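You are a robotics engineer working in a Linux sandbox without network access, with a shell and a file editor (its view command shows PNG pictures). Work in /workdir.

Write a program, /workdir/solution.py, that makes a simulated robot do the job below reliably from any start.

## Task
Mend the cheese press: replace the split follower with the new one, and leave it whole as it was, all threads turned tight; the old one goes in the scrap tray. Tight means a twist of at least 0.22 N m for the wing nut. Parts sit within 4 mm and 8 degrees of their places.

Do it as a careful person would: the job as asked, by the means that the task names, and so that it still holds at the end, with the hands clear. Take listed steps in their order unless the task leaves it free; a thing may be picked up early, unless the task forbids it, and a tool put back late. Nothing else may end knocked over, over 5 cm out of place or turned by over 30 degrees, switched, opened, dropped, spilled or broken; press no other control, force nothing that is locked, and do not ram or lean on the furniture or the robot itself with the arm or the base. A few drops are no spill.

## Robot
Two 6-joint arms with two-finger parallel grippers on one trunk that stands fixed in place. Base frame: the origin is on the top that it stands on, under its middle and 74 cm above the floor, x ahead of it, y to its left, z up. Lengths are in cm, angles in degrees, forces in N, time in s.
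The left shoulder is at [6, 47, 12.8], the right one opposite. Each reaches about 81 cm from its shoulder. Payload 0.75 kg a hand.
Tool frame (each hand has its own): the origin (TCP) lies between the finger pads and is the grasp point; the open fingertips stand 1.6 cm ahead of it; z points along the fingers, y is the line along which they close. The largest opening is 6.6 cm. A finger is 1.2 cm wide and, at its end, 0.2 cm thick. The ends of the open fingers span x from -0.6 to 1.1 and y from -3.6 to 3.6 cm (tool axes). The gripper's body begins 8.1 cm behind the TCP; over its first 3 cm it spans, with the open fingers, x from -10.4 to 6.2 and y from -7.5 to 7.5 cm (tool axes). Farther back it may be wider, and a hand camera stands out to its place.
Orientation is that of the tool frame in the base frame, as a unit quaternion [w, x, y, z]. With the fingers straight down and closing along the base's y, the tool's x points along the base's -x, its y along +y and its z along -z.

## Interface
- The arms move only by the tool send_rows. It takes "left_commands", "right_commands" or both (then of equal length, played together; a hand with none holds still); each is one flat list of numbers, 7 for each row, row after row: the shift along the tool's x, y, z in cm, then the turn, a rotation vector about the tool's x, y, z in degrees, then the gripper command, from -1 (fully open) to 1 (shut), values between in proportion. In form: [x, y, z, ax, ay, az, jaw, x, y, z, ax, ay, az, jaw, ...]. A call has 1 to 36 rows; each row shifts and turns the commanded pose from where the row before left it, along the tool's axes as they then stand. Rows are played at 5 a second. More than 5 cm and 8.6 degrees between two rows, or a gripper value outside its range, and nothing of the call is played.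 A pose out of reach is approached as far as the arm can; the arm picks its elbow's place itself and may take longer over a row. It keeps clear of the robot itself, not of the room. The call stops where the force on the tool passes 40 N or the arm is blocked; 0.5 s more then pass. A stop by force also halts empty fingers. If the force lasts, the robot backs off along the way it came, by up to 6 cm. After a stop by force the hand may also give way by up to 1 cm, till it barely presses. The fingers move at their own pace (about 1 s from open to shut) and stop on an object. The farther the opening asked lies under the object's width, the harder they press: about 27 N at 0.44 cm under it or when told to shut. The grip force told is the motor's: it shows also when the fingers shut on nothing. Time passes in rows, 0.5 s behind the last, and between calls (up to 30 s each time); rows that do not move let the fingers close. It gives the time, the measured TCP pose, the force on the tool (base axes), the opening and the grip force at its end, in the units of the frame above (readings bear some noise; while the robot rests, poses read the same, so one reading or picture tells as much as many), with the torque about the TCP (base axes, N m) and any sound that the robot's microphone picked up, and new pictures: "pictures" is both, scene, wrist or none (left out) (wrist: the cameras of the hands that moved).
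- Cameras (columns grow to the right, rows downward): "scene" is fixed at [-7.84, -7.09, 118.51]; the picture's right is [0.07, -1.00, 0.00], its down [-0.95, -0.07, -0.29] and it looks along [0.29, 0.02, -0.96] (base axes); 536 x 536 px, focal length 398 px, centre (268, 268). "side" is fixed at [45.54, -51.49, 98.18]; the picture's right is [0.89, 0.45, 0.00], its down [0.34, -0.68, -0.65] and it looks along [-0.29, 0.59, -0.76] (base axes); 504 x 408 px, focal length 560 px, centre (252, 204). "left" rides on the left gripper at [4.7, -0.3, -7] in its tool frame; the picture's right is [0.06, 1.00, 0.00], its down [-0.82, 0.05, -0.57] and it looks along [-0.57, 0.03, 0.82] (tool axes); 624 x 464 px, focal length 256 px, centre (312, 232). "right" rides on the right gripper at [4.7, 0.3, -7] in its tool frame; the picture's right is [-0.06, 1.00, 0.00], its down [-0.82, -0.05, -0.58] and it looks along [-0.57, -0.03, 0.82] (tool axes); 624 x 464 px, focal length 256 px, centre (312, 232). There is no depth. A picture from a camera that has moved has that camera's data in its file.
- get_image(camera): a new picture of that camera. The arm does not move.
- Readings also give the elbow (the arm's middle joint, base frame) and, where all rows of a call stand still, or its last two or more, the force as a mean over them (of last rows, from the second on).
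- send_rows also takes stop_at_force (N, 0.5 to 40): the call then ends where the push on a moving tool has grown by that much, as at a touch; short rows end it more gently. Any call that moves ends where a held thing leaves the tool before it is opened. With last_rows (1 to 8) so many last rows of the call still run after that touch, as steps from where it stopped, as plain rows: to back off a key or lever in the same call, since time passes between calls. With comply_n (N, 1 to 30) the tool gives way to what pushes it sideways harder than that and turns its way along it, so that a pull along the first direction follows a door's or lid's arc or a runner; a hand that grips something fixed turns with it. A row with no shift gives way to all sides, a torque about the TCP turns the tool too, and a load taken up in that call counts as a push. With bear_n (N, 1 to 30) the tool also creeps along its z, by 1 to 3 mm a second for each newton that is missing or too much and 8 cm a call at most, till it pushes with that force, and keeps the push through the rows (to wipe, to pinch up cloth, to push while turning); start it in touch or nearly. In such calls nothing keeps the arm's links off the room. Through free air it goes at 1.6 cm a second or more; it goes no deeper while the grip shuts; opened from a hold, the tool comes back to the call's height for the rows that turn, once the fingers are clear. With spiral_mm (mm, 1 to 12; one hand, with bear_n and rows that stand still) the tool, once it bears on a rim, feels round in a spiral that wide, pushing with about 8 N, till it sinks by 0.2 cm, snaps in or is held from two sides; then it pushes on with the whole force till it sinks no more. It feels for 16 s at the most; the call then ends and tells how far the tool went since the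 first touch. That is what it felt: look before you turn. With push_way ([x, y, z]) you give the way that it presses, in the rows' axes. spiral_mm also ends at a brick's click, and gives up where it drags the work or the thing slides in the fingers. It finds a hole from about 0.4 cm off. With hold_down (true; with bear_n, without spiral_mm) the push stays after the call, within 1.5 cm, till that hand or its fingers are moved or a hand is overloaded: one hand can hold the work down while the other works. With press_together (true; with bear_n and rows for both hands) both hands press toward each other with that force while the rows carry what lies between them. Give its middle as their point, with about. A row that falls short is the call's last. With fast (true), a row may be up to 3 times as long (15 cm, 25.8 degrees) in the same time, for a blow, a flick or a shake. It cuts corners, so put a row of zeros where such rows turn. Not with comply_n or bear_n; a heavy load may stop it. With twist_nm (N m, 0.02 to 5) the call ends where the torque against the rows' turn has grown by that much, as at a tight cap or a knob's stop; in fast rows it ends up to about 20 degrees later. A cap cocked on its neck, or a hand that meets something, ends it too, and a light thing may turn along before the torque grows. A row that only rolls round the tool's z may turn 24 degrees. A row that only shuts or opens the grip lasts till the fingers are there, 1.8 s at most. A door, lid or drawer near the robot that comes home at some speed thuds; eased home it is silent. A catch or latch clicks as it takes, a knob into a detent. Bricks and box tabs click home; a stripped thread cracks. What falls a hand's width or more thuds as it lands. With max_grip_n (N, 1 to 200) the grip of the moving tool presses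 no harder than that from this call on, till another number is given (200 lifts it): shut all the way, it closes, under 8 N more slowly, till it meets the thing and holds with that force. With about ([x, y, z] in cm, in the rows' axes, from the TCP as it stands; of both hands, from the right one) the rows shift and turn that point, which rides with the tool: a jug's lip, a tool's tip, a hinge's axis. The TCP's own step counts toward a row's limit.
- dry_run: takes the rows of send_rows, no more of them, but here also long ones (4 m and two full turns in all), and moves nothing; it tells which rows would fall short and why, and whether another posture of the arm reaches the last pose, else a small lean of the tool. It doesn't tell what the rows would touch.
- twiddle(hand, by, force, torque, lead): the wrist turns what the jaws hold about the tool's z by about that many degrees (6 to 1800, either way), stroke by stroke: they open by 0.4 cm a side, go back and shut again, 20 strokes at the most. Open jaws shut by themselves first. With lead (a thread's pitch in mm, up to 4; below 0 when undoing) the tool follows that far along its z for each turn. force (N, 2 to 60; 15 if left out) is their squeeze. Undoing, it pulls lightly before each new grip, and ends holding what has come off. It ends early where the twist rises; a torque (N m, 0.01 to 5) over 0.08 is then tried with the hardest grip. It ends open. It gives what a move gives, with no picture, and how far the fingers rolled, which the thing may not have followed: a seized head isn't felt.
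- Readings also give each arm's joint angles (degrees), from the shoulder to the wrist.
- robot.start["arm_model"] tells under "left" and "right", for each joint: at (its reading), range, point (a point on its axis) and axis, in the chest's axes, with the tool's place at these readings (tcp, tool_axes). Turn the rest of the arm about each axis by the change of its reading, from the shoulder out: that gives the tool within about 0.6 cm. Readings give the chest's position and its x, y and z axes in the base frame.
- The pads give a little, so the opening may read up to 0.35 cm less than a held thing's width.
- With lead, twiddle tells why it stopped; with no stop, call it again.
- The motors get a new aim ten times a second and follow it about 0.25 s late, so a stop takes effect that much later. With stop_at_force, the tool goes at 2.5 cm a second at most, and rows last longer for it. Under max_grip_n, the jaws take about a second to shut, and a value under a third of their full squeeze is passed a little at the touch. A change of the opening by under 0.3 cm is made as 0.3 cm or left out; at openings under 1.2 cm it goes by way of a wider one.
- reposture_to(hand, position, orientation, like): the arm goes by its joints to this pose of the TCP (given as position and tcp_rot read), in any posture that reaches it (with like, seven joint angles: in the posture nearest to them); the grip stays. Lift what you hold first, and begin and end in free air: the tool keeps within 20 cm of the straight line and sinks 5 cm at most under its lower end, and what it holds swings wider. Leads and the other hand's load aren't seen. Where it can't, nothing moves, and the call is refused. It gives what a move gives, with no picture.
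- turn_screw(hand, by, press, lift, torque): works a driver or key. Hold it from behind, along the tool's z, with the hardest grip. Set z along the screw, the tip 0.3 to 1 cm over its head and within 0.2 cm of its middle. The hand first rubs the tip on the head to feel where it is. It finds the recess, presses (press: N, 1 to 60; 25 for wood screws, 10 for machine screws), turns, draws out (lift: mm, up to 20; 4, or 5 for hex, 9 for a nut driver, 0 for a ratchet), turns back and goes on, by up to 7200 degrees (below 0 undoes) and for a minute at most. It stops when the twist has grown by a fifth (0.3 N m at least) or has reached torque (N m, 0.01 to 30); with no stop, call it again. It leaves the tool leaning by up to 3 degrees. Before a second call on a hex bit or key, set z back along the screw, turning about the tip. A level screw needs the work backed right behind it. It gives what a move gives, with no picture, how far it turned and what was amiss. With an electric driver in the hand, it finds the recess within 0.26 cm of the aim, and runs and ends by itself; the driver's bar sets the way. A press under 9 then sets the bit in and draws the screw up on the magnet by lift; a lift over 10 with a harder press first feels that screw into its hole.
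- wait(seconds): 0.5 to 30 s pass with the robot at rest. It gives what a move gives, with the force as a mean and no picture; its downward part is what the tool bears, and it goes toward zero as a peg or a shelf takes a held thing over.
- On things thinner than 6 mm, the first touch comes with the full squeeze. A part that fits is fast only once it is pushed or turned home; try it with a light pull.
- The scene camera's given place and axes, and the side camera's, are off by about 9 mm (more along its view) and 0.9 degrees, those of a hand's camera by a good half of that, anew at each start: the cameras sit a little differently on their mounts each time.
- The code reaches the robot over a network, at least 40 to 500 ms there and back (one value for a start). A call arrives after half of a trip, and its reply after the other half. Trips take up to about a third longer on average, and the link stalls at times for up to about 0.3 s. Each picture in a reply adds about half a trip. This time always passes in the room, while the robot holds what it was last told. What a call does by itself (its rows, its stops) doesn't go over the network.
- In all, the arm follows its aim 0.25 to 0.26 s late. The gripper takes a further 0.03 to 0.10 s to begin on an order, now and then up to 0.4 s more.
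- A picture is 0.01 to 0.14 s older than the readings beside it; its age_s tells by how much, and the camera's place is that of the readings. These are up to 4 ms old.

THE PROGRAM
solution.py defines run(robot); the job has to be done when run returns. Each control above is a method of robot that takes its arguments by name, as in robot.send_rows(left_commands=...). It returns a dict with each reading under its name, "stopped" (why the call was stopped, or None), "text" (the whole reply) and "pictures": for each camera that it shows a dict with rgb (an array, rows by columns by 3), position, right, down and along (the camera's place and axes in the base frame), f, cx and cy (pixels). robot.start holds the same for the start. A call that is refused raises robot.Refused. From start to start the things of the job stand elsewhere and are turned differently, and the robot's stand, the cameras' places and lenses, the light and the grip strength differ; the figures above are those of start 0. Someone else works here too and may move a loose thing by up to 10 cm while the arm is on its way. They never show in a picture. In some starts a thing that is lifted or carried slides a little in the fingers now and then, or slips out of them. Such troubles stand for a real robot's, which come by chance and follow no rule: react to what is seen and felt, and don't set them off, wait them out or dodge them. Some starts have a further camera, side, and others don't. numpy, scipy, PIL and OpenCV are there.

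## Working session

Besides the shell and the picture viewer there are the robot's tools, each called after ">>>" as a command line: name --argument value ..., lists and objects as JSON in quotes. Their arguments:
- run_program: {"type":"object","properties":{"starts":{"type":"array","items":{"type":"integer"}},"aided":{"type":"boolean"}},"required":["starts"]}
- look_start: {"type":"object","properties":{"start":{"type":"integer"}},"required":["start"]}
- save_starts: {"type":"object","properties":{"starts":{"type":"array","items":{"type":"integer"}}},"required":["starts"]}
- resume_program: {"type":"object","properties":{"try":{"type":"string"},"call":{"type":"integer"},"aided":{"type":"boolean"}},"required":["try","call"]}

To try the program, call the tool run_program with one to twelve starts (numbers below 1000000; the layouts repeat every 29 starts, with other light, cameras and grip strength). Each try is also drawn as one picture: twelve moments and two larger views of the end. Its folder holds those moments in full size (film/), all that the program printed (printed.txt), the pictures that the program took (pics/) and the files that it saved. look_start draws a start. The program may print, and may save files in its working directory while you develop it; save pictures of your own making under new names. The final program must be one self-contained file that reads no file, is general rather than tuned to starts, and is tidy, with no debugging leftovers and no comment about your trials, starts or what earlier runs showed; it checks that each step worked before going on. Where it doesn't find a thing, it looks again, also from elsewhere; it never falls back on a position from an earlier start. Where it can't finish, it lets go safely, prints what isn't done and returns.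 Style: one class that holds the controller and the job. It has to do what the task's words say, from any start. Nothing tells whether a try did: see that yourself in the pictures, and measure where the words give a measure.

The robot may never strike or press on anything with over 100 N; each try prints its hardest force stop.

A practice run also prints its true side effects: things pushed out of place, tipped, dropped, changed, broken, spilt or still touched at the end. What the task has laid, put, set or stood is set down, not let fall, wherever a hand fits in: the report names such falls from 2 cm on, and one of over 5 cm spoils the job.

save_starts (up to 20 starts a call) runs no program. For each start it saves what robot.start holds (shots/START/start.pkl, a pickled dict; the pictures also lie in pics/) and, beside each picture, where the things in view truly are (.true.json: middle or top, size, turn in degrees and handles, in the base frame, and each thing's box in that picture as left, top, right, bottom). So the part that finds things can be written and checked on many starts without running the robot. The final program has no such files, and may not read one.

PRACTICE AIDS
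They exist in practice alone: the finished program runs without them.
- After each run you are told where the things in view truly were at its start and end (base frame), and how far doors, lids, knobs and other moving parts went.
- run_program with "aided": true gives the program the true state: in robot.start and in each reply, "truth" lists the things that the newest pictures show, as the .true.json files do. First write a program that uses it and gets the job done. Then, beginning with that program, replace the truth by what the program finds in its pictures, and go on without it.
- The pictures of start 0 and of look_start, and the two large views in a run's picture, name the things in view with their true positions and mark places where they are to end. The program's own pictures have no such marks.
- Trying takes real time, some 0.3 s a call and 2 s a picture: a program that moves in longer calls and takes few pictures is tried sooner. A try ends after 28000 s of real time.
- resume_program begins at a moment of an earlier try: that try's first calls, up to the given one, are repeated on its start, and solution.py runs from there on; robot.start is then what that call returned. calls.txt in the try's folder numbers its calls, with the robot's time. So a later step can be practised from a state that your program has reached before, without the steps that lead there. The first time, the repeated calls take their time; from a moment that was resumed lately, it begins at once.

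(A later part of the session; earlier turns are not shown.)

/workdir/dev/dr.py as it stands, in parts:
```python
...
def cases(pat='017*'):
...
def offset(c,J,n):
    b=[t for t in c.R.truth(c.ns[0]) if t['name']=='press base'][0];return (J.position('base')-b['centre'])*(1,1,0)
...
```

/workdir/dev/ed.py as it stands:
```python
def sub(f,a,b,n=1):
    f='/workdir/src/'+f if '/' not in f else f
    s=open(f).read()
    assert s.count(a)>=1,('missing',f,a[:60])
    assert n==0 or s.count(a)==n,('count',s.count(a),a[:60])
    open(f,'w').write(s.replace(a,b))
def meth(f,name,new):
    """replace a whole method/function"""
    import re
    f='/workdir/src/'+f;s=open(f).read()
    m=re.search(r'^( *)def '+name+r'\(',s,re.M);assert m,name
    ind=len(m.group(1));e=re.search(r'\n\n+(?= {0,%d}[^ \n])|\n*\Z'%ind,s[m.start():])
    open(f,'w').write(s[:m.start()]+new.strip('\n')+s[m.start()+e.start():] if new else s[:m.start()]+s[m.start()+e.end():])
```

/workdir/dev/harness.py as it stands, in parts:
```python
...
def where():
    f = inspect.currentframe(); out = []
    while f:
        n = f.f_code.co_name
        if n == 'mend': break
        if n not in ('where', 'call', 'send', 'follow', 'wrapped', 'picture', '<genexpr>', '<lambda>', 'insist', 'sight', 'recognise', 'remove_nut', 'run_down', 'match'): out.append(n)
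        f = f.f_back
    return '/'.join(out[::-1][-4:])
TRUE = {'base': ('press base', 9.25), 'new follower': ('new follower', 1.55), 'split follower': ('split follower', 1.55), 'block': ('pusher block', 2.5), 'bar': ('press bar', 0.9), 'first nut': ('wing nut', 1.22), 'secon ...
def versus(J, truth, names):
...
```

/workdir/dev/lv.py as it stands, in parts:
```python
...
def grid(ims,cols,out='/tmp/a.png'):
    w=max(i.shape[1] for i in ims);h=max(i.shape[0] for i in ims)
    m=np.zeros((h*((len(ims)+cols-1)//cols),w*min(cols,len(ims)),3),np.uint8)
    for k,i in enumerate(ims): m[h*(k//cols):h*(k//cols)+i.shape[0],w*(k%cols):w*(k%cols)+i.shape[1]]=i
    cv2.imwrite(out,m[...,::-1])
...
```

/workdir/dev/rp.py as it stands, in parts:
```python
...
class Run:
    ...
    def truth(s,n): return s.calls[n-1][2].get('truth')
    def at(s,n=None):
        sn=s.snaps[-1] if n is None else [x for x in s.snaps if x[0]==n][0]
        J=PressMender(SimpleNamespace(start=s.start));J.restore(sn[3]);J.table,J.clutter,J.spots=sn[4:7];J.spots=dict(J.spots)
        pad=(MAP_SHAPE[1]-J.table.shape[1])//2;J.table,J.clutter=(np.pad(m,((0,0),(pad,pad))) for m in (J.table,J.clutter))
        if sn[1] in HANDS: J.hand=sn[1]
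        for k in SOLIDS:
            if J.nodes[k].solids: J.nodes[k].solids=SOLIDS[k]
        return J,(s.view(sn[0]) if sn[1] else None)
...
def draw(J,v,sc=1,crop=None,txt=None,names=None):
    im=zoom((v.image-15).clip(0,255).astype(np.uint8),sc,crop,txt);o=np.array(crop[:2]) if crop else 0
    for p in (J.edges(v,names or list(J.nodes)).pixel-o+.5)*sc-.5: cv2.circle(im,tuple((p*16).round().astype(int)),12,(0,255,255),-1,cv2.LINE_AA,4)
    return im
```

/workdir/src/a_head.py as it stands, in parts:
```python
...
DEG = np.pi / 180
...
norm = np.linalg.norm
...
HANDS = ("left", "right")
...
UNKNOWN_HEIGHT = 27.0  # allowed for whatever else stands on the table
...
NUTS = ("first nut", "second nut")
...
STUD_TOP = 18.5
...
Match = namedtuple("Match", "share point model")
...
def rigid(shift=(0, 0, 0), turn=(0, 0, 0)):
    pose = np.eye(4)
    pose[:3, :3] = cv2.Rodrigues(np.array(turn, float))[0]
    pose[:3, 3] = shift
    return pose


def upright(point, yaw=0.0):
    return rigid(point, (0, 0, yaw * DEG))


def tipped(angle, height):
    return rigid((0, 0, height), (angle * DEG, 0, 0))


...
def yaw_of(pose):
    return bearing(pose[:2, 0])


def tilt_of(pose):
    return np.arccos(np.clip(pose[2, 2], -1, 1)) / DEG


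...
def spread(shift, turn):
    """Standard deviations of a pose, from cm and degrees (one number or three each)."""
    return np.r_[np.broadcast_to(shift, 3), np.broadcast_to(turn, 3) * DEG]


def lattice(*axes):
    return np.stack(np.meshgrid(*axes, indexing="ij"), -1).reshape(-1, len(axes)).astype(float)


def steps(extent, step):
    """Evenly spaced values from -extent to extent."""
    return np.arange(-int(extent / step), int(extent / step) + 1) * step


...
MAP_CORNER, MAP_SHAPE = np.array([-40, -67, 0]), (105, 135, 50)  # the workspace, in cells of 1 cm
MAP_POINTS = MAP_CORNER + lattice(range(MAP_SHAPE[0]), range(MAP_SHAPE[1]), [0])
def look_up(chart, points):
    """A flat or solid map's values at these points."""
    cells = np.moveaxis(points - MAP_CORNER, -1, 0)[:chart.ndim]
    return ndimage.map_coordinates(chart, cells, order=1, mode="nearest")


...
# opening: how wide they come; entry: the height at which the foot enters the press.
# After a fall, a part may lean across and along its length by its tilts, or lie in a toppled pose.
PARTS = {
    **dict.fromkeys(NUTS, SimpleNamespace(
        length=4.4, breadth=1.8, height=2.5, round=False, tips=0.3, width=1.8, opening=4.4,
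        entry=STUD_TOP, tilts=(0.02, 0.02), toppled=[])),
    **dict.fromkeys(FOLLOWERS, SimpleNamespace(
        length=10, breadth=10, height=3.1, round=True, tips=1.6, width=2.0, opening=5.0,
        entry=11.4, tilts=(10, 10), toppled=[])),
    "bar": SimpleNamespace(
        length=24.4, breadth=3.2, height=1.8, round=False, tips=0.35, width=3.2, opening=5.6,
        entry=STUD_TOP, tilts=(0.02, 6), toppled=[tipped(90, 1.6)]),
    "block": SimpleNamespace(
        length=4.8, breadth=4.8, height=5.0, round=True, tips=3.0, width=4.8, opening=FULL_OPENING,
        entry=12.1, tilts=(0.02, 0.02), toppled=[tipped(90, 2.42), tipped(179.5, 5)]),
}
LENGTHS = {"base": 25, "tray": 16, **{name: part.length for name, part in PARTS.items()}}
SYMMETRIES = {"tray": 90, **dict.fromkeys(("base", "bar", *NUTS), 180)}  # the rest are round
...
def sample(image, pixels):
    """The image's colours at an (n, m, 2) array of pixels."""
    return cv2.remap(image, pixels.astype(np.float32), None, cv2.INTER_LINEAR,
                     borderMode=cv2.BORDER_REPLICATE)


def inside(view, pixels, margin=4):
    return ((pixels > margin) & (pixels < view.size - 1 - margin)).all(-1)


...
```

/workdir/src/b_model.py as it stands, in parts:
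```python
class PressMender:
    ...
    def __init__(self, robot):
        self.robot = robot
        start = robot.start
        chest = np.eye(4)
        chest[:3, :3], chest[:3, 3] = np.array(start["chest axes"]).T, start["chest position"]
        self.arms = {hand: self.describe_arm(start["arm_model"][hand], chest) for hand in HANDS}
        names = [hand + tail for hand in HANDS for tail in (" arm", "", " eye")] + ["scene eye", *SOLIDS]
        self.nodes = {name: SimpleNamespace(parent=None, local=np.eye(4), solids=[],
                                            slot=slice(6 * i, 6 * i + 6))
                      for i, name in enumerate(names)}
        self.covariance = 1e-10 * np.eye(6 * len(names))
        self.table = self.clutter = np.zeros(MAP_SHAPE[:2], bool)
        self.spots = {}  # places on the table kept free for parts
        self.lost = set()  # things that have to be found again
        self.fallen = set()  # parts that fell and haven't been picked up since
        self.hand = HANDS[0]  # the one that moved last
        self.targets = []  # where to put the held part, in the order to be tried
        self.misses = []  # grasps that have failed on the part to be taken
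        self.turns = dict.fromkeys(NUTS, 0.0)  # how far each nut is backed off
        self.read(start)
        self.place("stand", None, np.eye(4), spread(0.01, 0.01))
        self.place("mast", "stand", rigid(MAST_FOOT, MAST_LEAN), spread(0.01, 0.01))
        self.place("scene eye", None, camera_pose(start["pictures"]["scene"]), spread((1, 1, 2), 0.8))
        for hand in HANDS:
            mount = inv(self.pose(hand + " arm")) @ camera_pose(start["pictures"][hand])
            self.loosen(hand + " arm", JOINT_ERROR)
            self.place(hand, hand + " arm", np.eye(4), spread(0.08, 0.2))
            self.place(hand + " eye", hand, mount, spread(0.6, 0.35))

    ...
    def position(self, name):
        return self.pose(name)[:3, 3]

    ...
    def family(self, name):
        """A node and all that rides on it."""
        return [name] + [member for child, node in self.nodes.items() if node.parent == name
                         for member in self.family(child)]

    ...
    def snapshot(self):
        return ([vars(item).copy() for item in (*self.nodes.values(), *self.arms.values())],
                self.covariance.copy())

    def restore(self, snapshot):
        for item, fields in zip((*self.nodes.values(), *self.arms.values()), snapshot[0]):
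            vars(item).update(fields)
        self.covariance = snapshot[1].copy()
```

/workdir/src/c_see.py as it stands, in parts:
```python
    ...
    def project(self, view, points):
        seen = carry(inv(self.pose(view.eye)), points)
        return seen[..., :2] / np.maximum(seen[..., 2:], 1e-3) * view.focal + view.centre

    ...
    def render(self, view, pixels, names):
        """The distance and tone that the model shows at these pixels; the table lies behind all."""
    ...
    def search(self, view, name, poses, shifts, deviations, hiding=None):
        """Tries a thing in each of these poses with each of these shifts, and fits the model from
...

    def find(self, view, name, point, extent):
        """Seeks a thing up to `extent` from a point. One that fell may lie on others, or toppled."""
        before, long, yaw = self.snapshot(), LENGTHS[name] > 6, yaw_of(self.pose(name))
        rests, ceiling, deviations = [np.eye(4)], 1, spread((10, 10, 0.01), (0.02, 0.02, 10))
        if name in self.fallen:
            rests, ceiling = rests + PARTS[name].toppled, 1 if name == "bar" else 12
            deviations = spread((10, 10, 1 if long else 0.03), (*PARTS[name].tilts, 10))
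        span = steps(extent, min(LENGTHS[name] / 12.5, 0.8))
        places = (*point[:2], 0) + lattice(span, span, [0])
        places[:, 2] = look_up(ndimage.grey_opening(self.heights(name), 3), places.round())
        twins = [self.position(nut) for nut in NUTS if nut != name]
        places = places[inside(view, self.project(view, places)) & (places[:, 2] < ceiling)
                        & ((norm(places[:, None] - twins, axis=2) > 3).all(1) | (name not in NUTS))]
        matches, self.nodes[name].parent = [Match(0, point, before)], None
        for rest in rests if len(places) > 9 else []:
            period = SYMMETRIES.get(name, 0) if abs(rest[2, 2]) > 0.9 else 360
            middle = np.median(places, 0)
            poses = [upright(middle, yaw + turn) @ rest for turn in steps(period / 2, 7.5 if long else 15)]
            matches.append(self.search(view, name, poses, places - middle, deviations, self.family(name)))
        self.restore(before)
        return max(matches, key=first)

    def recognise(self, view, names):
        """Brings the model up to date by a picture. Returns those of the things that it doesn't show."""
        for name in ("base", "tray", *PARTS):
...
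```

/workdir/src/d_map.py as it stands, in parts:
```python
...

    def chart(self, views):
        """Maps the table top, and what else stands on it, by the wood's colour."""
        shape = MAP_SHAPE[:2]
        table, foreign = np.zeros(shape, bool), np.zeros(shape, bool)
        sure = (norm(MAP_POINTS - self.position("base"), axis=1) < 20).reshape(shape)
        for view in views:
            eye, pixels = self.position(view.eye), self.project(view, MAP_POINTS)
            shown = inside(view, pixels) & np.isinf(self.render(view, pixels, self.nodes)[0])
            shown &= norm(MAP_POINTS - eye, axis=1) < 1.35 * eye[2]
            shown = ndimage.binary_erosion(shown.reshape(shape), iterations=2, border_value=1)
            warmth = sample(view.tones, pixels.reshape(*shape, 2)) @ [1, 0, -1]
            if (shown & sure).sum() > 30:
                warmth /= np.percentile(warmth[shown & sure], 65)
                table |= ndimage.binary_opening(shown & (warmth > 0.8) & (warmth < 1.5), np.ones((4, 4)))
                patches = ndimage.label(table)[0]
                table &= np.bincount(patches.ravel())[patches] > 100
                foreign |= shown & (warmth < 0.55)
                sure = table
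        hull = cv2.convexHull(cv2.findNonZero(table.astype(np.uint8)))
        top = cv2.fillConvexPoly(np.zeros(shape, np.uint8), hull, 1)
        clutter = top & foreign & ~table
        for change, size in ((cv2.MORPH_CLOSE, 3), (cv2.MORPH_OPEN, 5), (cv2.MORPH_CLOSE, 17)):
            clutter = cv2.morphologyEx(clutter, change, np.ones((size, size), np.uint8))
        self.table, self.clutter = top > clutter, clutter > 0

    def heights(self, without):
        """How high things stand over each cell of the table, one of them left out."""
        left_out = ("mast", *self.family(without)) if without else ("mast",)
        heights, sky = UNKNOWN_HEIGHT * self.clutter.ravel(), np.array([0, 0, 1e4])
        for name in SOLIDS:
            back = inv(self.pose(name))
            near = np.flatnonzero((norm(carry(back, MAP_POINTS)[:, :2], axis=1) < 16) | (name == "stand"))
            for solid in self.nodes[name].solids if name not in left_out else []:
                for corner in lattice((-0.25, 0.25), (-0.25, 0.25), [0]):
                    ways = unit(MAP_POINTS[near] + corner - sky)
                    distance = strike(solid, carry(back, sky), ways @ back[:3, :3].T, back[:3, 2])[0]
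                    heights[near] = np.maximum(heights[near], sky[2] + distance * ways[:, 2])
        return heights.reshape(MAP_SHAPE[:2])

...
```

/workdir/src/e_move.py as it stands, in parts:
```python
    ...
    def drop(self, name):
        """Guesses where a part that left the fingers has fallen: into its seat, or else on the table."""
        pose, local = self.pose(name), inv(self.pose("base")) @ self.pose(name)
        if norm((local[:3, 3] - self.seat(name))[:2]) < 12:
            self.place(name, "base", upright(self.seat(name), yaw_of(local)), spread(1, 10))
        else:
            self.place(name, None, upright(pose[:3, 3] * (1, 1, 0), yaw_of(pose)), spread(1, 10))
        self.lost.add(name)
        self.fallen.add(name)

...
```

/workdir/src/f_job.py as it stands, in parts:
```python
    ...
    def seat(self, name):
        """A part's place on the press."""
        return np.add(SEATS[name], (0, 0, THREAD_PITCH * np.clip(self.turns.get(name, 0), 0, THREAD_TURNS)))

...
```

View /tmp/a.png

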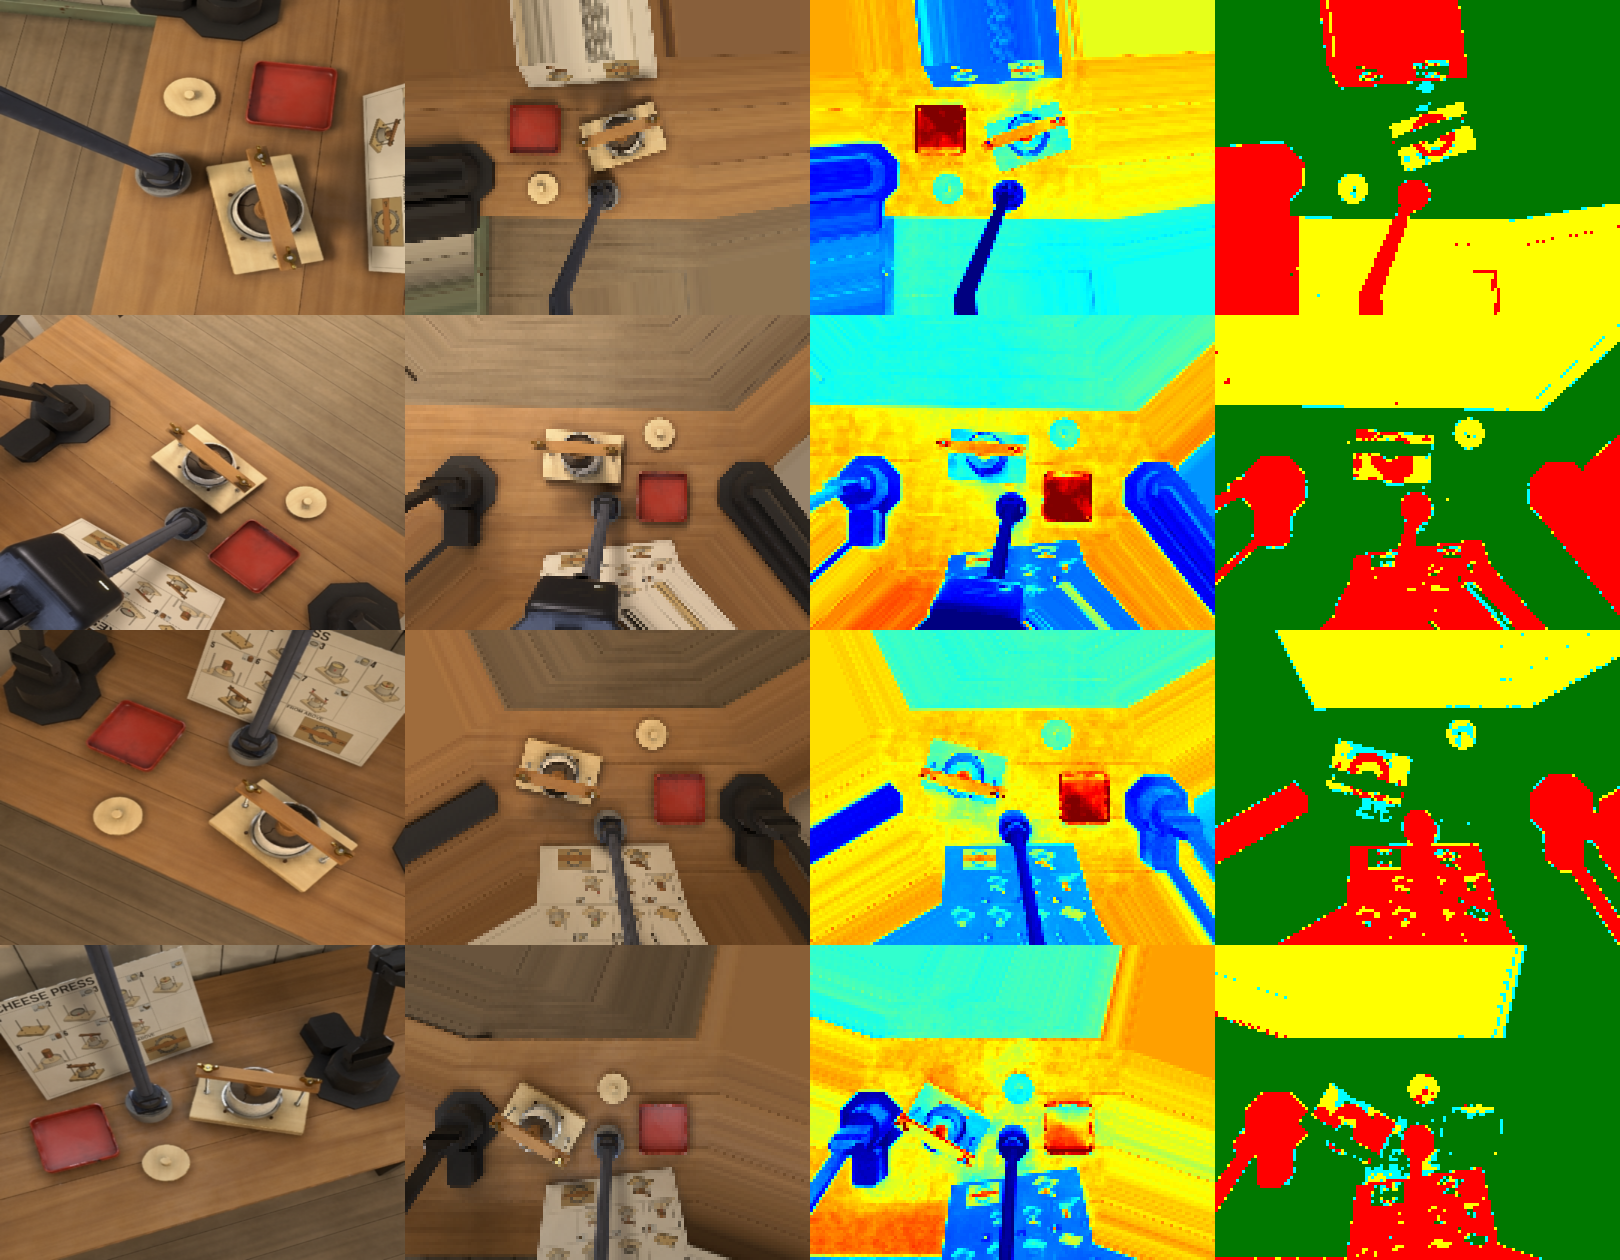

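```bash
cd /workdir; cp -r src src_bak_019; cd dev; export OMP_NUM_THREADS=1; (time python3 fd.py bar foll block) > /tmp/fd_old.txt 2>&1; cat > q.py <<'E'
from ed import *
sub('a_head.py','''# After a fall, a part may lean across and along its length by its tilts, or lie in a toppled pose.''','''# askew: the poses in which the part may lean on something or lie toppled after a fall.''')
sub('a_head.py','entry=STUD_TOP, tilts=(0.02, 0.02), toppled=[]','entry=STUD_TOP, askew=[]')
sub('a_head.py','tilts=(10, 10), toppled=[]','askew=[tipped(8, 0.7), tipped(18, 1.55)]')
sub('a_head.py','tilts=(0.02, 6), toppled=[tipped(90, 1.6)]','askew=[tipped(90, 1.6), rigid((0, 0, 1.5), (0, 7 * DEG, 0))]')
sub('a_head.py','tilts=(0.02, 0.02), toppled=[tipped(90, 2.42), tipped(179.5, 5)]','askew=[tipped(90, 2.42), tipped(179.5, 5)]')
meth('c_see.py','find','''
    def find(self, view, name, point, extent):
        """Seeks a thing up to `extent` from a point. One that fell may lie on others, or askew."""
        before, fallen, yaw = self.snapshot(), name in self.fallen, yaw_of(self.pose(name))
        span, ceiling = steps(extent, min(LENGTHS[name] / 12.5, 0.8)), 12 if fallen and name != "bar" else 1
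        places = (*point[:2], 0) + lattice(span, span, [0])
        places[:, 2] = look_up(ndimage.grey_opening(self.heights(name), 3), places.round())
        twins = [self.position(nut) for nut in NUTS if nut != name]
        places = places[inside(view, self.project(view, places)) & (places[:, 2] < ceiling)
                        & ((norm(places[:, None] - twins, axis=2) > 3).all(1) | (name not in NUTS))]
        if len(places) < 10:
            return Match(0, point, before)
        guesses = [(np.eye(4), SYMMETRIES.get(name, 0), spread((10, 10, 0.01), (0.02, 0.02, 10)), 0)]
        if fallen:
            guesses += [(pose, 360, spread((10, 10, 0.15), (2, 2, 10)), 0.12) for pose in PARTS[name].askew]
        middle, matches, self.nodes[name].parent = np.median(places, 0), [], None
        for pose, period, deviations, doubt in guesses:
            turns = steps(period / 2, 7.5 if LENGTHS[name] > 12 else 15)
            poses = [upright(middle, yaw + turn) @ pose for turn in turns]
            match = self.search(view, name, poses, places - middle, deviations, self.family(name))
            matches.append(match._replace(share=match.share - doubt))
        self.restore(before)
        return max(matches, key=first)
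''')
meth('d_map.py','chart','''
    def chart(self, views):
        """Maps the table top, and what else stands on it, by the wood's colour."""
        shape, distance = MAP_SHAPE[:2], ndimage.distance_transform_edt
        table, foreign, framed = np.zeros((3, *shape), bool)
        sure = (norm(MAP_POINTS - self.position("base"), axis=1) < 20).reshape(shape)
        for view in views:
            eye, pixels = self.position(view.eye), self.project(view, MAP_POINTS)
            frame = inside(view, pixels) & (norm(MAP_POINTS - eye, axis=1) < 1.35 * eye[2])
            framed |= frame.reshape(shape)
            shown = frame & np.isinf(self.render(view, pixels, self.nodes)[0])
            shown = ndimage.binary_erosion(shown.reshape(shape), iterations=2, border_value=1)
            warmth = sample(view.tones, pixels.reshape(*shape, 2)) @ [1, 0, -1]
            if (shown & sure).sum() > 30:
                warmth /= np.percentile(warmth[shown & sure], 65)
                table |= ndimage.binary_opening(shown & (warmth > 0.8) & (warmth < 1.5), np.ones((4, 4)))
                patches = ndimage.label(table)[0]
                table &= np.bincount(patches.ravel())[patches] > 100
                foreign |= shown & (warmth < 0.55)
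                sure = table
        hull = cv2.convexHull(cv2.findNonZero(table.astype(np.uint8)))
        top = cv2.fillConvexPoly(np.zeros(shape, np.uint8), hull, 1)
        clutter = morph(morph(top & foreign & ~table, cv2.MORPH_CLOSE, 3), cv2.MORPH_OPEN, 5)
        clutter |= ~framed & (distance(clutter == 0) < distance(~table))  # it may go on out of sight
        clutter = morph(clutter, cv2.MORPH_CLOSE, 17)
        wall = (top == 0) & (MAP_POINTS[:, 0] < -12).reshape(shape)  # there may be one behind the table
        self.table, self.clutter = top > clutter, np.where(wall, MAP_SHAPE[2], UNKNOWN_HEIGHT * clutter)
''')
sub('d_map.py','UNKNOWN_HEIGHT * self.clutter.ravel()','self.clutter.flatten()')
sub('b_model.py','self.table = self.clutter = np.zeros(MAP_SHAPE[:2], bool)','''self.table = np.zeros(MAP_SHAPE[:2], bool)
        self.clutter = np.zeros(MAP_SHAPE[:2])  # how high unknown things may stand''')
sub('a_head.py','''def inside(view''','''def morph(mask, change, size):
    return cv2.morphologyEx(mask, change, np.ones((size, size), np.uint8))


def inside(view''')
sub('e_move.py','''upright(self.seat(name), yaw_of(local)), spread(1, 10))''','''upright(self.seat(name), yaw_of(local)), spread((0.1, 0.1, 0.01), 0.1))''')
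sub('e_move.py','''yaw_of(pose)), spread(1, 10))''','''yaw_of(pose)), spread(1, 10))''')
sub('/workdir/dev/rp.py',"        if sn[1] in HANDS","        if J.clutter.dtype==bool: J.clutter=J.clutter*27.\n        if sn[1] in HANDS")
E
python3 q.py; cat /tmp/fd_old.txt; (time python3 fd.py bar foll block) 2>&1
```

```text
29:214  bar    t  0 z15.2 | 0.37 d9.6 z-14.5 t 90 | 0.37 d9.9 z-14.5 t 90 | 0.46 d8.9 z-14.5 t 90
29:258  new f  t  0 z 0.0 | 1.00 d0.4 z-0.1 t  3
34:240  bar    t 90 z 0.0 | 0.88 d0.1 z+0.4 t 90 | 0.82 d0.0 z+0.2 t 90 | 0.98 d0.1 z+0.2 t 90 | CLOSE 0.83 d0.0 z+0.9 t 90
34:264  block  t180 z 3.0 | 0.82 d0.1 z-0.1 t179 | 0.45 d1.4 z-0.1 t  0 | 0.91 d0.2 z-0.1 t179 | CLOSE 0.76 d0.1 z-0.1 t180
34:291  split  t  0 z11.4 | 0.74 d0.1 z-0.5 t  8 | 0.66 d0.2 z-0.2 t  1 | 0.52 d3.8 z-1.3 t  7 | CLOSE 0.72 d0.1 z-0.2 t  6
35:238  bar    t  0 z 0.0 | 0.65 d0.1 z+0.1 t  1
35:255  bar    t180 z 0.0 | 0.60 d0.1 z+0.1 t  1 | 0.61 d0.0 z+0.2 t  1 | 0.75 d0.1 z+0.1 t  0 | CLOSE 0.44 d0.1 z+0.1 t  0
35:279  block  t  0 z10.2 | 0.91 d0.0 z+0.0 t  0 | 0.97 d0.0 z+0.0 t  0 | 0.90 d0.0 z+0.0 t  0 | CLOSE 0.86 d0.0 z+0.0 t  0
35:313  new f  t  0 z 0.0 | 1.00 d0.4 z-0.0 t  2
35:334  new f  t  0 z 0.0 | 0.87 d0.1 z-0.1 t  1
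35:357  new f  t  0 z 0.0 | 0.83 d0.1 z-0.1 t  0
36:213  bar    t  0 z 0.0 | 0.54 d0.2 z+0.8 t  3
36:230  bar    t  0 z 0.0 | 0.46 d6.1 z+1.0 t 90
36:251  bar    t  0 z11.4 | 0.36 d6.8 z-10.7 t 90 | 0.35 d7.3 z-10.7 t 90 | 0.40 d9.1 z-10.5 t 90
36:306  new f  t  0 z 0.0 | 1.00 d0.2 z-0.2 t  2
36:330  new f  t  0 z 0.0 | 1.00 d0.2 z-0.1 t  2
36:349  new f  t  0 z 0.0 | 0.96 d0.1 z+0.1 t  2
37:207  bar    t 90 z 0.0 | 0.97 d0.3 z+0.3 t 90 | 0.88 d0.3 z+0.5 t 90 | 0.98 d0.2 z+0.2 t 90 | CLOSE 0.87 d0.4 z+0.1 t 90
37:230  block  t180 z 0.0 | 0.92 d0.3 z+0.0 t180 | 0.94 d0.2 z+0.0 t179 | 0.98 d0.2 z+0.0 t180 | CLOSE 0.92 d0.3 z+0.0 t180
37:257  split  t  0 z 9.0 | 0.85 d0.1 z+0.4 t  4 | 0.63 d1.4 z-0.4 t  5 | 0.60 d1.3 z+0.6 t  5 | CLOSE 0.83 d0.1 z+0.2 t  2
37:282  new f  t  0 z 0.0 | 0.95 d0.2 z+0.0 t  0
40:208  bar    t  0 z15.2 | 0.51 d9.9 z-14.5 t 90 | 0.37 d9.9 z-14.5 t 90 | 0.41 d9.9 z-14.5 t 90
40:256  new f  t155 z-2.2 | 0.96 d0.2 z+0.8 t 10 | 0.98 d0.3 z+1.5 t  7 | 0.62 d0.9 z-0.5 t  6 | CLOSE 0.96 d0.3 z+1.5 t  8
43:225  bar    t  0 z 0.0 | 0.69 d0.2 z+0.2 t  0
43:242  bar    t  0 z 0.0 | 0.71 d0.2 z+0.1 t  0
43:260  bar    t  0 z 0.0 | 0.73 d0.2 z+0.1 t  0
43:280  block  t 90 z-0.8 | 0.69 d0.5 z+0.0 t 90 | 0.72 d0.3 z+0.0 t 90 | 0.73 d0.6 z+0.0 t 90
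43:304  split  t  0 z 9.0 | 0.56 d1.0 z-0.3 t  3 | 0.77 d0.1 z+0.8 t  6 | 0.58 d1.0 z-0.3 t  4 | CLOSE 0.82 d0.1 z+0.3 t  3
43:329  new f  t  0 z 0.0 | 1.00 d0.4 z-0.1 t  1
43:348  new f  t  0 z 0.0 | 1.00 d0.2 z-0.2 t  3
43:365  new f  t  0 z 0.0 | 1.00 d0.1 z-0.2 t  2
44:225  bar    t  0 z15.2 | 0.29 d9.9 z-14.5 t 90 | 0.53 d9.0 z-14.6 t 90 | 0.58 d9.9 z-14.5 t 90
44:264  new f  t  0 z 0.0 | 1.00 d0.4 z-0.1 t  1
44:282  new f  t 11 z-0.2 | 0.90 d0.4 z-0.4 t  5 | 0.97 d0.3 z-0.2 t  6 | 0.91 d0.3 z-0.4 t  3 | CLOSE 0.96 d0.2 z+0.0 t 10
45:220  bar    t  0 z 0.0 | 0.62 d0.2 z+0.2 t  1
45:237  bar    t  0 z 0.0 | 0.71 d0.2 z+0.3 t  1
45:269  block  t180 z 0.0 | 0.88 d0.7 z-0.0 t180 | 0.91 d0.6 z-0.0 t180 | 0.91 d0.5 z+0.0 t180 | CLOSE 0.94 d0.5 z-0.0 t180
45:293  split  t  0 z 9.0 | 0.89 d0.1 z+0.2 t  4 | 0.65 d1.3 z-0.1 t  6 | 0.78 d0.4 z+0.6 t  1 | CLOSE 0.80 d0.1 z+0.2 t  2
45:317  new f  t  0 z 0.0 | 1.00 d0.6 z-0.2 t  1
45:334  new f  t  0 z 0.0 | 1.00 d0.4 z-0.1 t  0
45:352  new f  t  0 z 0.0 | 1.00 d0.5 z-0.3 t  3
49:210  bar    t  0 z 0.0 | 0.69 d0.1 z+0.3 t  2
49:227  bar    t  0 z 0.0 | 0.69 d0.2 z+0.3 t  2
49:245  bar    t  0 z 0.0 | 0.69 d0.1 z+0.3 t  2
49:264  block  t  0 z10.2 | 0.89 d0.0 z+0.0 t  0 | 0.96 d0.1 z+0.0 t  0 | 0.75 d0.0 z+0.0 t  0 | CLOSE 0.82 d0.1 z+0.0 t  0
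49:303  new f  t  0 z 0.0 | 0.76 d0.2 z-0.0 t  0
49:324  new f  t  0 z 0.0 | 0.80 d0.4 z+0.0 t  1
49:346  new f  t 23 z-0.5 | 0.86 d0.1 z-0.4 t 21 | 0.61 d0.5 z-1.2 t  5 | 0.89 d0.1 z-0.4 t 21 | CLOSE 0.85 d0.1 z+0.0 t 23
53:231  bar    t  7 z28.6 | 0.57 d9.9 z-29.3 t 90 | 0.38 d9.9 z-30.0 t  0 | 0.32 d9.9 z-29.3 t 90
53:266  new f  t  0 z 0.0 | 1.00 d9.9 z-0.3 t  1
53:285  new f  t  0 z 0.0 | 1.00 d9.9 z-0.3 t  2
53:303  new f  t  0 z 0.0 | 0.95 d9.9 z+0.1 t  1
57:212  bar    t  7 z 0.0 | 0.68 d0.3 z-0.1 t  3 | 0.83 d0.1 z+0.1 t  5 | 0.70 d0.1 z-0.4 t  4 | CLOSE 0.70 d0.1 z+0.0 t  5
57:235  block  t 90 z-0.8 | 0.68 d0.1 z+0.0 t 90 | 0.61 d0.5 z+0.0 t 90 | 0.57 d1.1 z+0.1 t  0
57:257  split  t  0 z 9.0 | 0.80 d0.1 z+1.6 t 10 | 0.95 d0.1 z-0.1 t  3 | 0.88 d0.3 z+0.6 t  1 | CLOSE 0.57 d0.2 z+1.4 t 10
57:282  new f  t  0 z 0.0 | 1.00 d0.4 z-0.1 t  2
57:300  new f  t  0 z 0.0 | 0.82 d0.2 z-0.2 t  1
57:321  new f  t 79 z 2.2 | 0.96 d5.1 z-3.7 t  1 | 0.92 d1.1 z-3.8 t  2 | 0.85 d5.3 z-3.7 t  0

real	2m51.621s
user	5m17.754s
sys	0m1.896s
29:214  bar    t  0 z15.2 | 0.31 d9.9 z-15.2 t  0 | 0.48 d9.4 z-15.2 t  0 | 0.34 d9.0 z-14.5 t 90
29:258  new f  t  0 z 0.0 | 1.00 d0.4 z-0.0 t  0
34:240  bar    t 90 z 0.0 | 0.74 d0.1 z+0.0 t 90 | 0.70 d0.1 z+0.0 t 90 | 0.87 d0.0 z+0.1 t 87 | CLOSE 0.94 d0.2 z-0.0 t 90
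34:264  block  t180 z 3.0 | 0.71 d0.1 z-0.1 t179 | 0.37 d1.4 z-0.1 t  0 | 0.83 d0.1 z-0.1 t  0 | CLOSE 0.71 d0.1 z-0.0 t180
34:291  split  t  0 z11.4 | 0.37 d4.9 z-0.8 t 18 | 0.57 d9.9 z-11.4 t  0 | 0.67 d0.3 z-0.8 t 18 | CLOSE 0.57 d0.2 z-0.8 t 18
35:238  bar    t  0 z 0.0 | 0.72 d0.1 z+0.0 t  0
35:255  bar    t180 z 0.0 | 0.58 d0.1 z+0.0 t  0 | 0.64 d0.0 z+0.0 t  0 | 0.75 d0.1 z+0.0 t  0 | CLOSE 0.47 d0.1 z+0.0 t  0
35:279  block  t  0 z10.2 | 0.91 d0.0 z+0.0 t  0 | 0.97 d0.0 z+0.0 t  0 | 0.90 d0.0 z+0.0 t  0 | CLOSE 0.86 d0.0 z+0.0 t  0
35:313  new f  t  0 z 0.0 | 1.00 d0.4 z-0.0 t  0
35:334  new f  t  0 z 0.0 | 0.87 d0.1 z-0.1 t  0
35:357  new f  t  0 z 0.0 | 0.83 d0.0 z-0.1 t  0
36:213  bar    t  0 z 0.0 | 0.51 d0.1 z+0.0 t  0
36:230  bar    t  0 z 0.0 | 0.50 d0.1 z+0.0 t  0
36:251  bar    t  0 z11.4 | 0.23 d7.1 z-11.4 t  0 | 0.24 d7.3 z-10.7 t 90 | 0.35 d9.9 z-11.4 t  0
36:306  new f  t  0 z 0.0 | 1.00 d0.2 z-0.0 t  0
36:330  new f  t  0 z 0.0 | 1.00 d0.2 z-0.0 t  0
36:349  new f  t  0 z 0.0 | 0.95 d0.1 z-0.0 t  0
37:207  bar    t 90 z 0.0 | 0.86 d0.3 z+0.0 t 90 | 0.86 d0.4 z+0.1 t 87 | 0.86 d0.3 z+0.0 t 90 | CLOSE 0.84 d0.4 z+0.0 t 90
37:230  block  t180 z 0.0 | 0.81 d0.3 z+0.0 t180 | 0.86 d0.2 z+0.0 t  0 | 0.92 d0.2 z+0.0 t  0 | CLOSE 0.94 d0.3 z+0.1 t180
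37:257  split  t  0 z 9.0 | 0.77 d0.1 z+0.1 t  0 | 0.58 d1.6 z+0.8 t  8 | 0.60 d1.4 z+1.6 t 18 | CLOSE 0.94 d0.1 z+0.1 t  0
37:282  new f  t  0 z 0.0 | 1.00 d0.2 z-0.0 t  0
40:208  bar    t  0 z15.2 | 0.30 d9.9 z-14.5 t 90 | 0.24 d9.9 z-14.5 t 90 | 0.42 d9.9 z-14.5 t 90
40:256  new f  t155 z-2.2 | 0.88 d0.3 z+1.2 t 18 | 0.83 d0.5 z+1.3 t 18 | 0.56 d0.6 z-0.3 t  0 | CLOSE 0.51 d0.3 z+1.2 t 18
43:225  bar    t  0 z 0.0 | 0.70 d0.2 z+0.0 t  0
43:242  bar    t  0 z 0.0 | 0.68 d0.2 z+0.0 t  0
43:260  bar    t  0 z 0.0 | 0.70 d0.2 z+0.0 t  0
43:280  block  t 90 z-0.8 | 0.60 d0.5 z+0.0 t 90 | 0.57 d0.3 z+0.0 t 90 | 0.63 d0.7 z+0.1 t 90
43:304  split  t  0 z 9.0 | 0.86 d0.1 z+0.1 t  0 | 0.89 d0.1 z+0.1 t  0 | 0.63 d0.3 z+0.7 t  8 | CLOSE 0.99 d0.1 z+0.1 t  0
43:329  new f  t  0 z 0.0 | 0.98 d0.4 z-0.0 t  0
43:348  new f  t  0 z 0.0 | 1.00 d0.1 z-0.0 t  0
43:365  new f  t  0 z 0.0 | 1.00 d0.1 z-0.0 t  0
44:225  bar    t  0 z15.2 | 0.13 d9.4 z-14.5 t 90 | 0.34 d9.0 z-14.5 t 90 | 0.46 d9.9 z-14.5 t 90
44:264  new f  t  0 z 0.0 | 1.00 d0.4 z-0.0 t  0
44:282  new f  t 11 z-0.2 | 0.88 d0.4 z-0.8 t  0 | 0.84 d0.3 z-0.2 t  8 | 0.90 d0.3 z-0.8 t  0 | CLOSE 0.50 d0.3 z-0.8 t  0
45:220  bar    t  0 z 0.0 | 0.64 d0.3 z+1.5 t  7
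45:237  bar    t  0 z 0.0 | 0.64 d0.3 z+1.5 t  7
45:269  block  t180 z 0.0 | 0.79 d0.7 z+0.0 t179 | 0.80 d0.6 z-0.0 t180 | 0.83 d0.5 z-0.0 t  0 | CLOSE 0.94 d0.5 z-0.0 t180
45:293  split  t  0 z 9.0 | 0.91 d0.0 z+0.1 t  0 | 0.97 d0.1 z+0.1 t  0 | 0.77 d0.9 z+1.6 t 18 | CLOSE 0.87 d0.1 z+0.1 t  0
45:317  new f  t  0 z 0.0 | 1.00 d0.6 z-0.1 t  0
45:334  new f  t  0 z 0.0 | 1.00 d0.5 z-0.1 t  0
45:352  new f  t  0 z 0.0 | 1.00 d0.5 z-0.1 t  0
49:210  bar    t  0 z 0.0 | 0.66 d0.1 z+0.0 t  0
49:227  bar    t  0 z 0.0 | 0.72 d0.2 z+0.0 t  0
49:245  bar    t  0 z 0.0 | 0.79 d0.2 z+0.0 t  0
49:264  block  t  0 z10.2 | 0.89 d0.0 z+0.0 t  0 | 0.96 d0.1 z+0.0 t  0 | 0.75 d0.0 z+0.0 t  0 | CLOSE 0.82 d0.1 z+0.0 t  0
49:303  new f  t  0 z 0.0 | 0.76 d0.2 z-0.0 t  0
49:324  new f  t  0 z 0.0 | 0.83 d0.3 z-0.0 t  0
49:346  new f  t 23 z-0.5 | 0.75 d9.9 z+2.6 t 18 | 0.67 d9.9 z+1.8 t  8 | 0.58 d0.3 z-1.8 t  0 | CLOSE 0.06 d9.9 z+2.6 t 18
53:231  bar    t  7 z28.6 | 0.42 d9.9 z-29.3 t 90 | 0.38 d9.9 z-30.0 t  0 | 0.29 d9.9 z-30.0 t  0
53:266  new f  t  0 z 0.0 | 1.00 d9.9 z-0.1 t  0
53:285  new f  t  0 z 0.0 | 1.00 d9.9 z-0.1 t  0
53:303  new f  t  0 z 0.0 | 1.00 d9.9 z-0.0 t  0
57:212  bar    t  7 z 0.0 | 0.73 d0.2 z-0.1 t  7 | 0.60 d0.2 z-0.1 t  8 | 0.59 d0.1 z-0.1 t  6 | CLOSE 0.68 d0.1 z-0.0 t  6
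57:235  block  t 90 z-0.8 | 0.56 d0.1 z+0.0 t 90 | 0.54 d1.1 z+0.1 t  0 | 0.57 d1.1 z+0.1 t  0
57:257  split  t  0 z 9.0 | 0.83 d0.1 z+0.1 t  0 | 0.92 d0.1 z+0.1 t  0 | 0.74 d0.1 z+0.8 t  7 | CLOSE 0.92 d0.1 z+0.1 t  0
57:282  new f  t  0 z 0.0 | 1.00 d0.4 z-0.0 t  0
57:300  new f  t  0 z 0.0 | 0.81 d0.2 z-0.0 t  0
57:321  new f  t 79 z 2.2 | 0.96 d5.1 z-3.6 t  0 | 0.87 d1.2 z-3.7 t  0 | 0.85 d5.3 z-3.6 t  0

real	4m50.179s
user	8m58.692s
sys	0m2.967s
```

```bash
cd /workdir/dev; export OMP_NUM_THREADS=1; cat dr.py; cat > q.py <<'E'
from dr import *
ims=[]
def tryit(J,v,p,tag):
    J.fallen.add('bar');S=J.search;got=[]
    def w(*a):
        m=S(*a);got.append(m);return m
    J.search=w;J.find(v,'bar',p,13)
    for m in got:
        J.restore(m.model);ims.append(cv2.resize(draw(J,v,1,None,'%s %.2f t%.0f z%.1f'%(tag,m.share,tilt_of(J.pose('bar')),J.position('bar')[2]),['bar']),(520,387)))
c=[c for c in cases() if c.id=='45:220'][0];n=c.ns[1]
J,v=c.R.at(n);J.nodes['bar'].solids=[];J.recognise(v,[v.eye.split()[0]]);tryit(J,v,c.t['centre']+offset(c,J,n),'45')
for r,n in (('019*35',216),('019*29',209)):
    R=Run(r);J,v=R.at(n);tryit(J,v,np.array([t for t in R.truth(n-1) if t['name']=='press bar'][0]['centre']),r)
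grid(ims,3)
E
python3 q.py
```

```text
"""the drop data set"""
from rp import *
import re
def cases(pat='017*'):
    out=[]
    for R in runs(pat):
        L=open(R.dir+'/printed.txt').read().split('\n')
        for i,l in enumerate(L):
            if l.startswith('DROP'): frm=np.array(re.search(r'from \[(.*?)\]',l).group(1).split(),float)
            m=re.match(r'LIES (\d+) (.*?) (\{.*)',l)
            if not m: continue
            n,name,t=int(m.group(1)),m.group(2),eval(m.group(3))
            if t['centre'][2]<0: continue
            ns=[n]
            for s in R.snaps:
                if s[0]>n:
                    if s[2] or s[1] in('scene',None): break
                    ns.append(s[0])
            out.append(SimpleNamespace(R=R,name=name,t=t,ns=ns,frm=frm,good=t['tilt']<3 and t['foot_top_z'][0]<.2,id=R.name[9:]+':%d'%n))
    return out
def offset(c,J,n):
    b=[t for t in c.R.truth(c.ns[0]) if t['name']=='press base'][0];return (J.position('base')-b['centre'])*(1,1,0)
if __name__=='__main__':
    ims=[]
    for c in cases():
        if c.good or not any(k in c.name for k in sys.argv[2:]) or (c.t['tilt']==0 and c.t['foot_top_z'][0] in(15.2,10.2,9.0,17.7)): continue
        for n in (c.ns+[c.ns[-1]]*5)[:5]:
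            J,v=c.R.at(n);p=c.t['centre']+offset(c,J,n);px=J.project(v,p).clip(20,v.size-20);r=max(LENGTHS[c.name]*.6,4)*v.focal/norm(p-J.position(v.eye))
            im=cv2.getRectSubPix(c.R.rgb(n,v.eye.split()[0]),(int(2*r),)*2,tuple(map(float,px)));im=cv2.resize(im,(130,130),interpolation=cv2.INTER_CUBIC)
            cv2.putText(im,'%s:%d t%d'%(c.R.name[9:],n,c.t['tilt']),(2,10),0,.35,(0,255,0));ims.append(im)
    grid(ims,int(sys.argv[1]))
```

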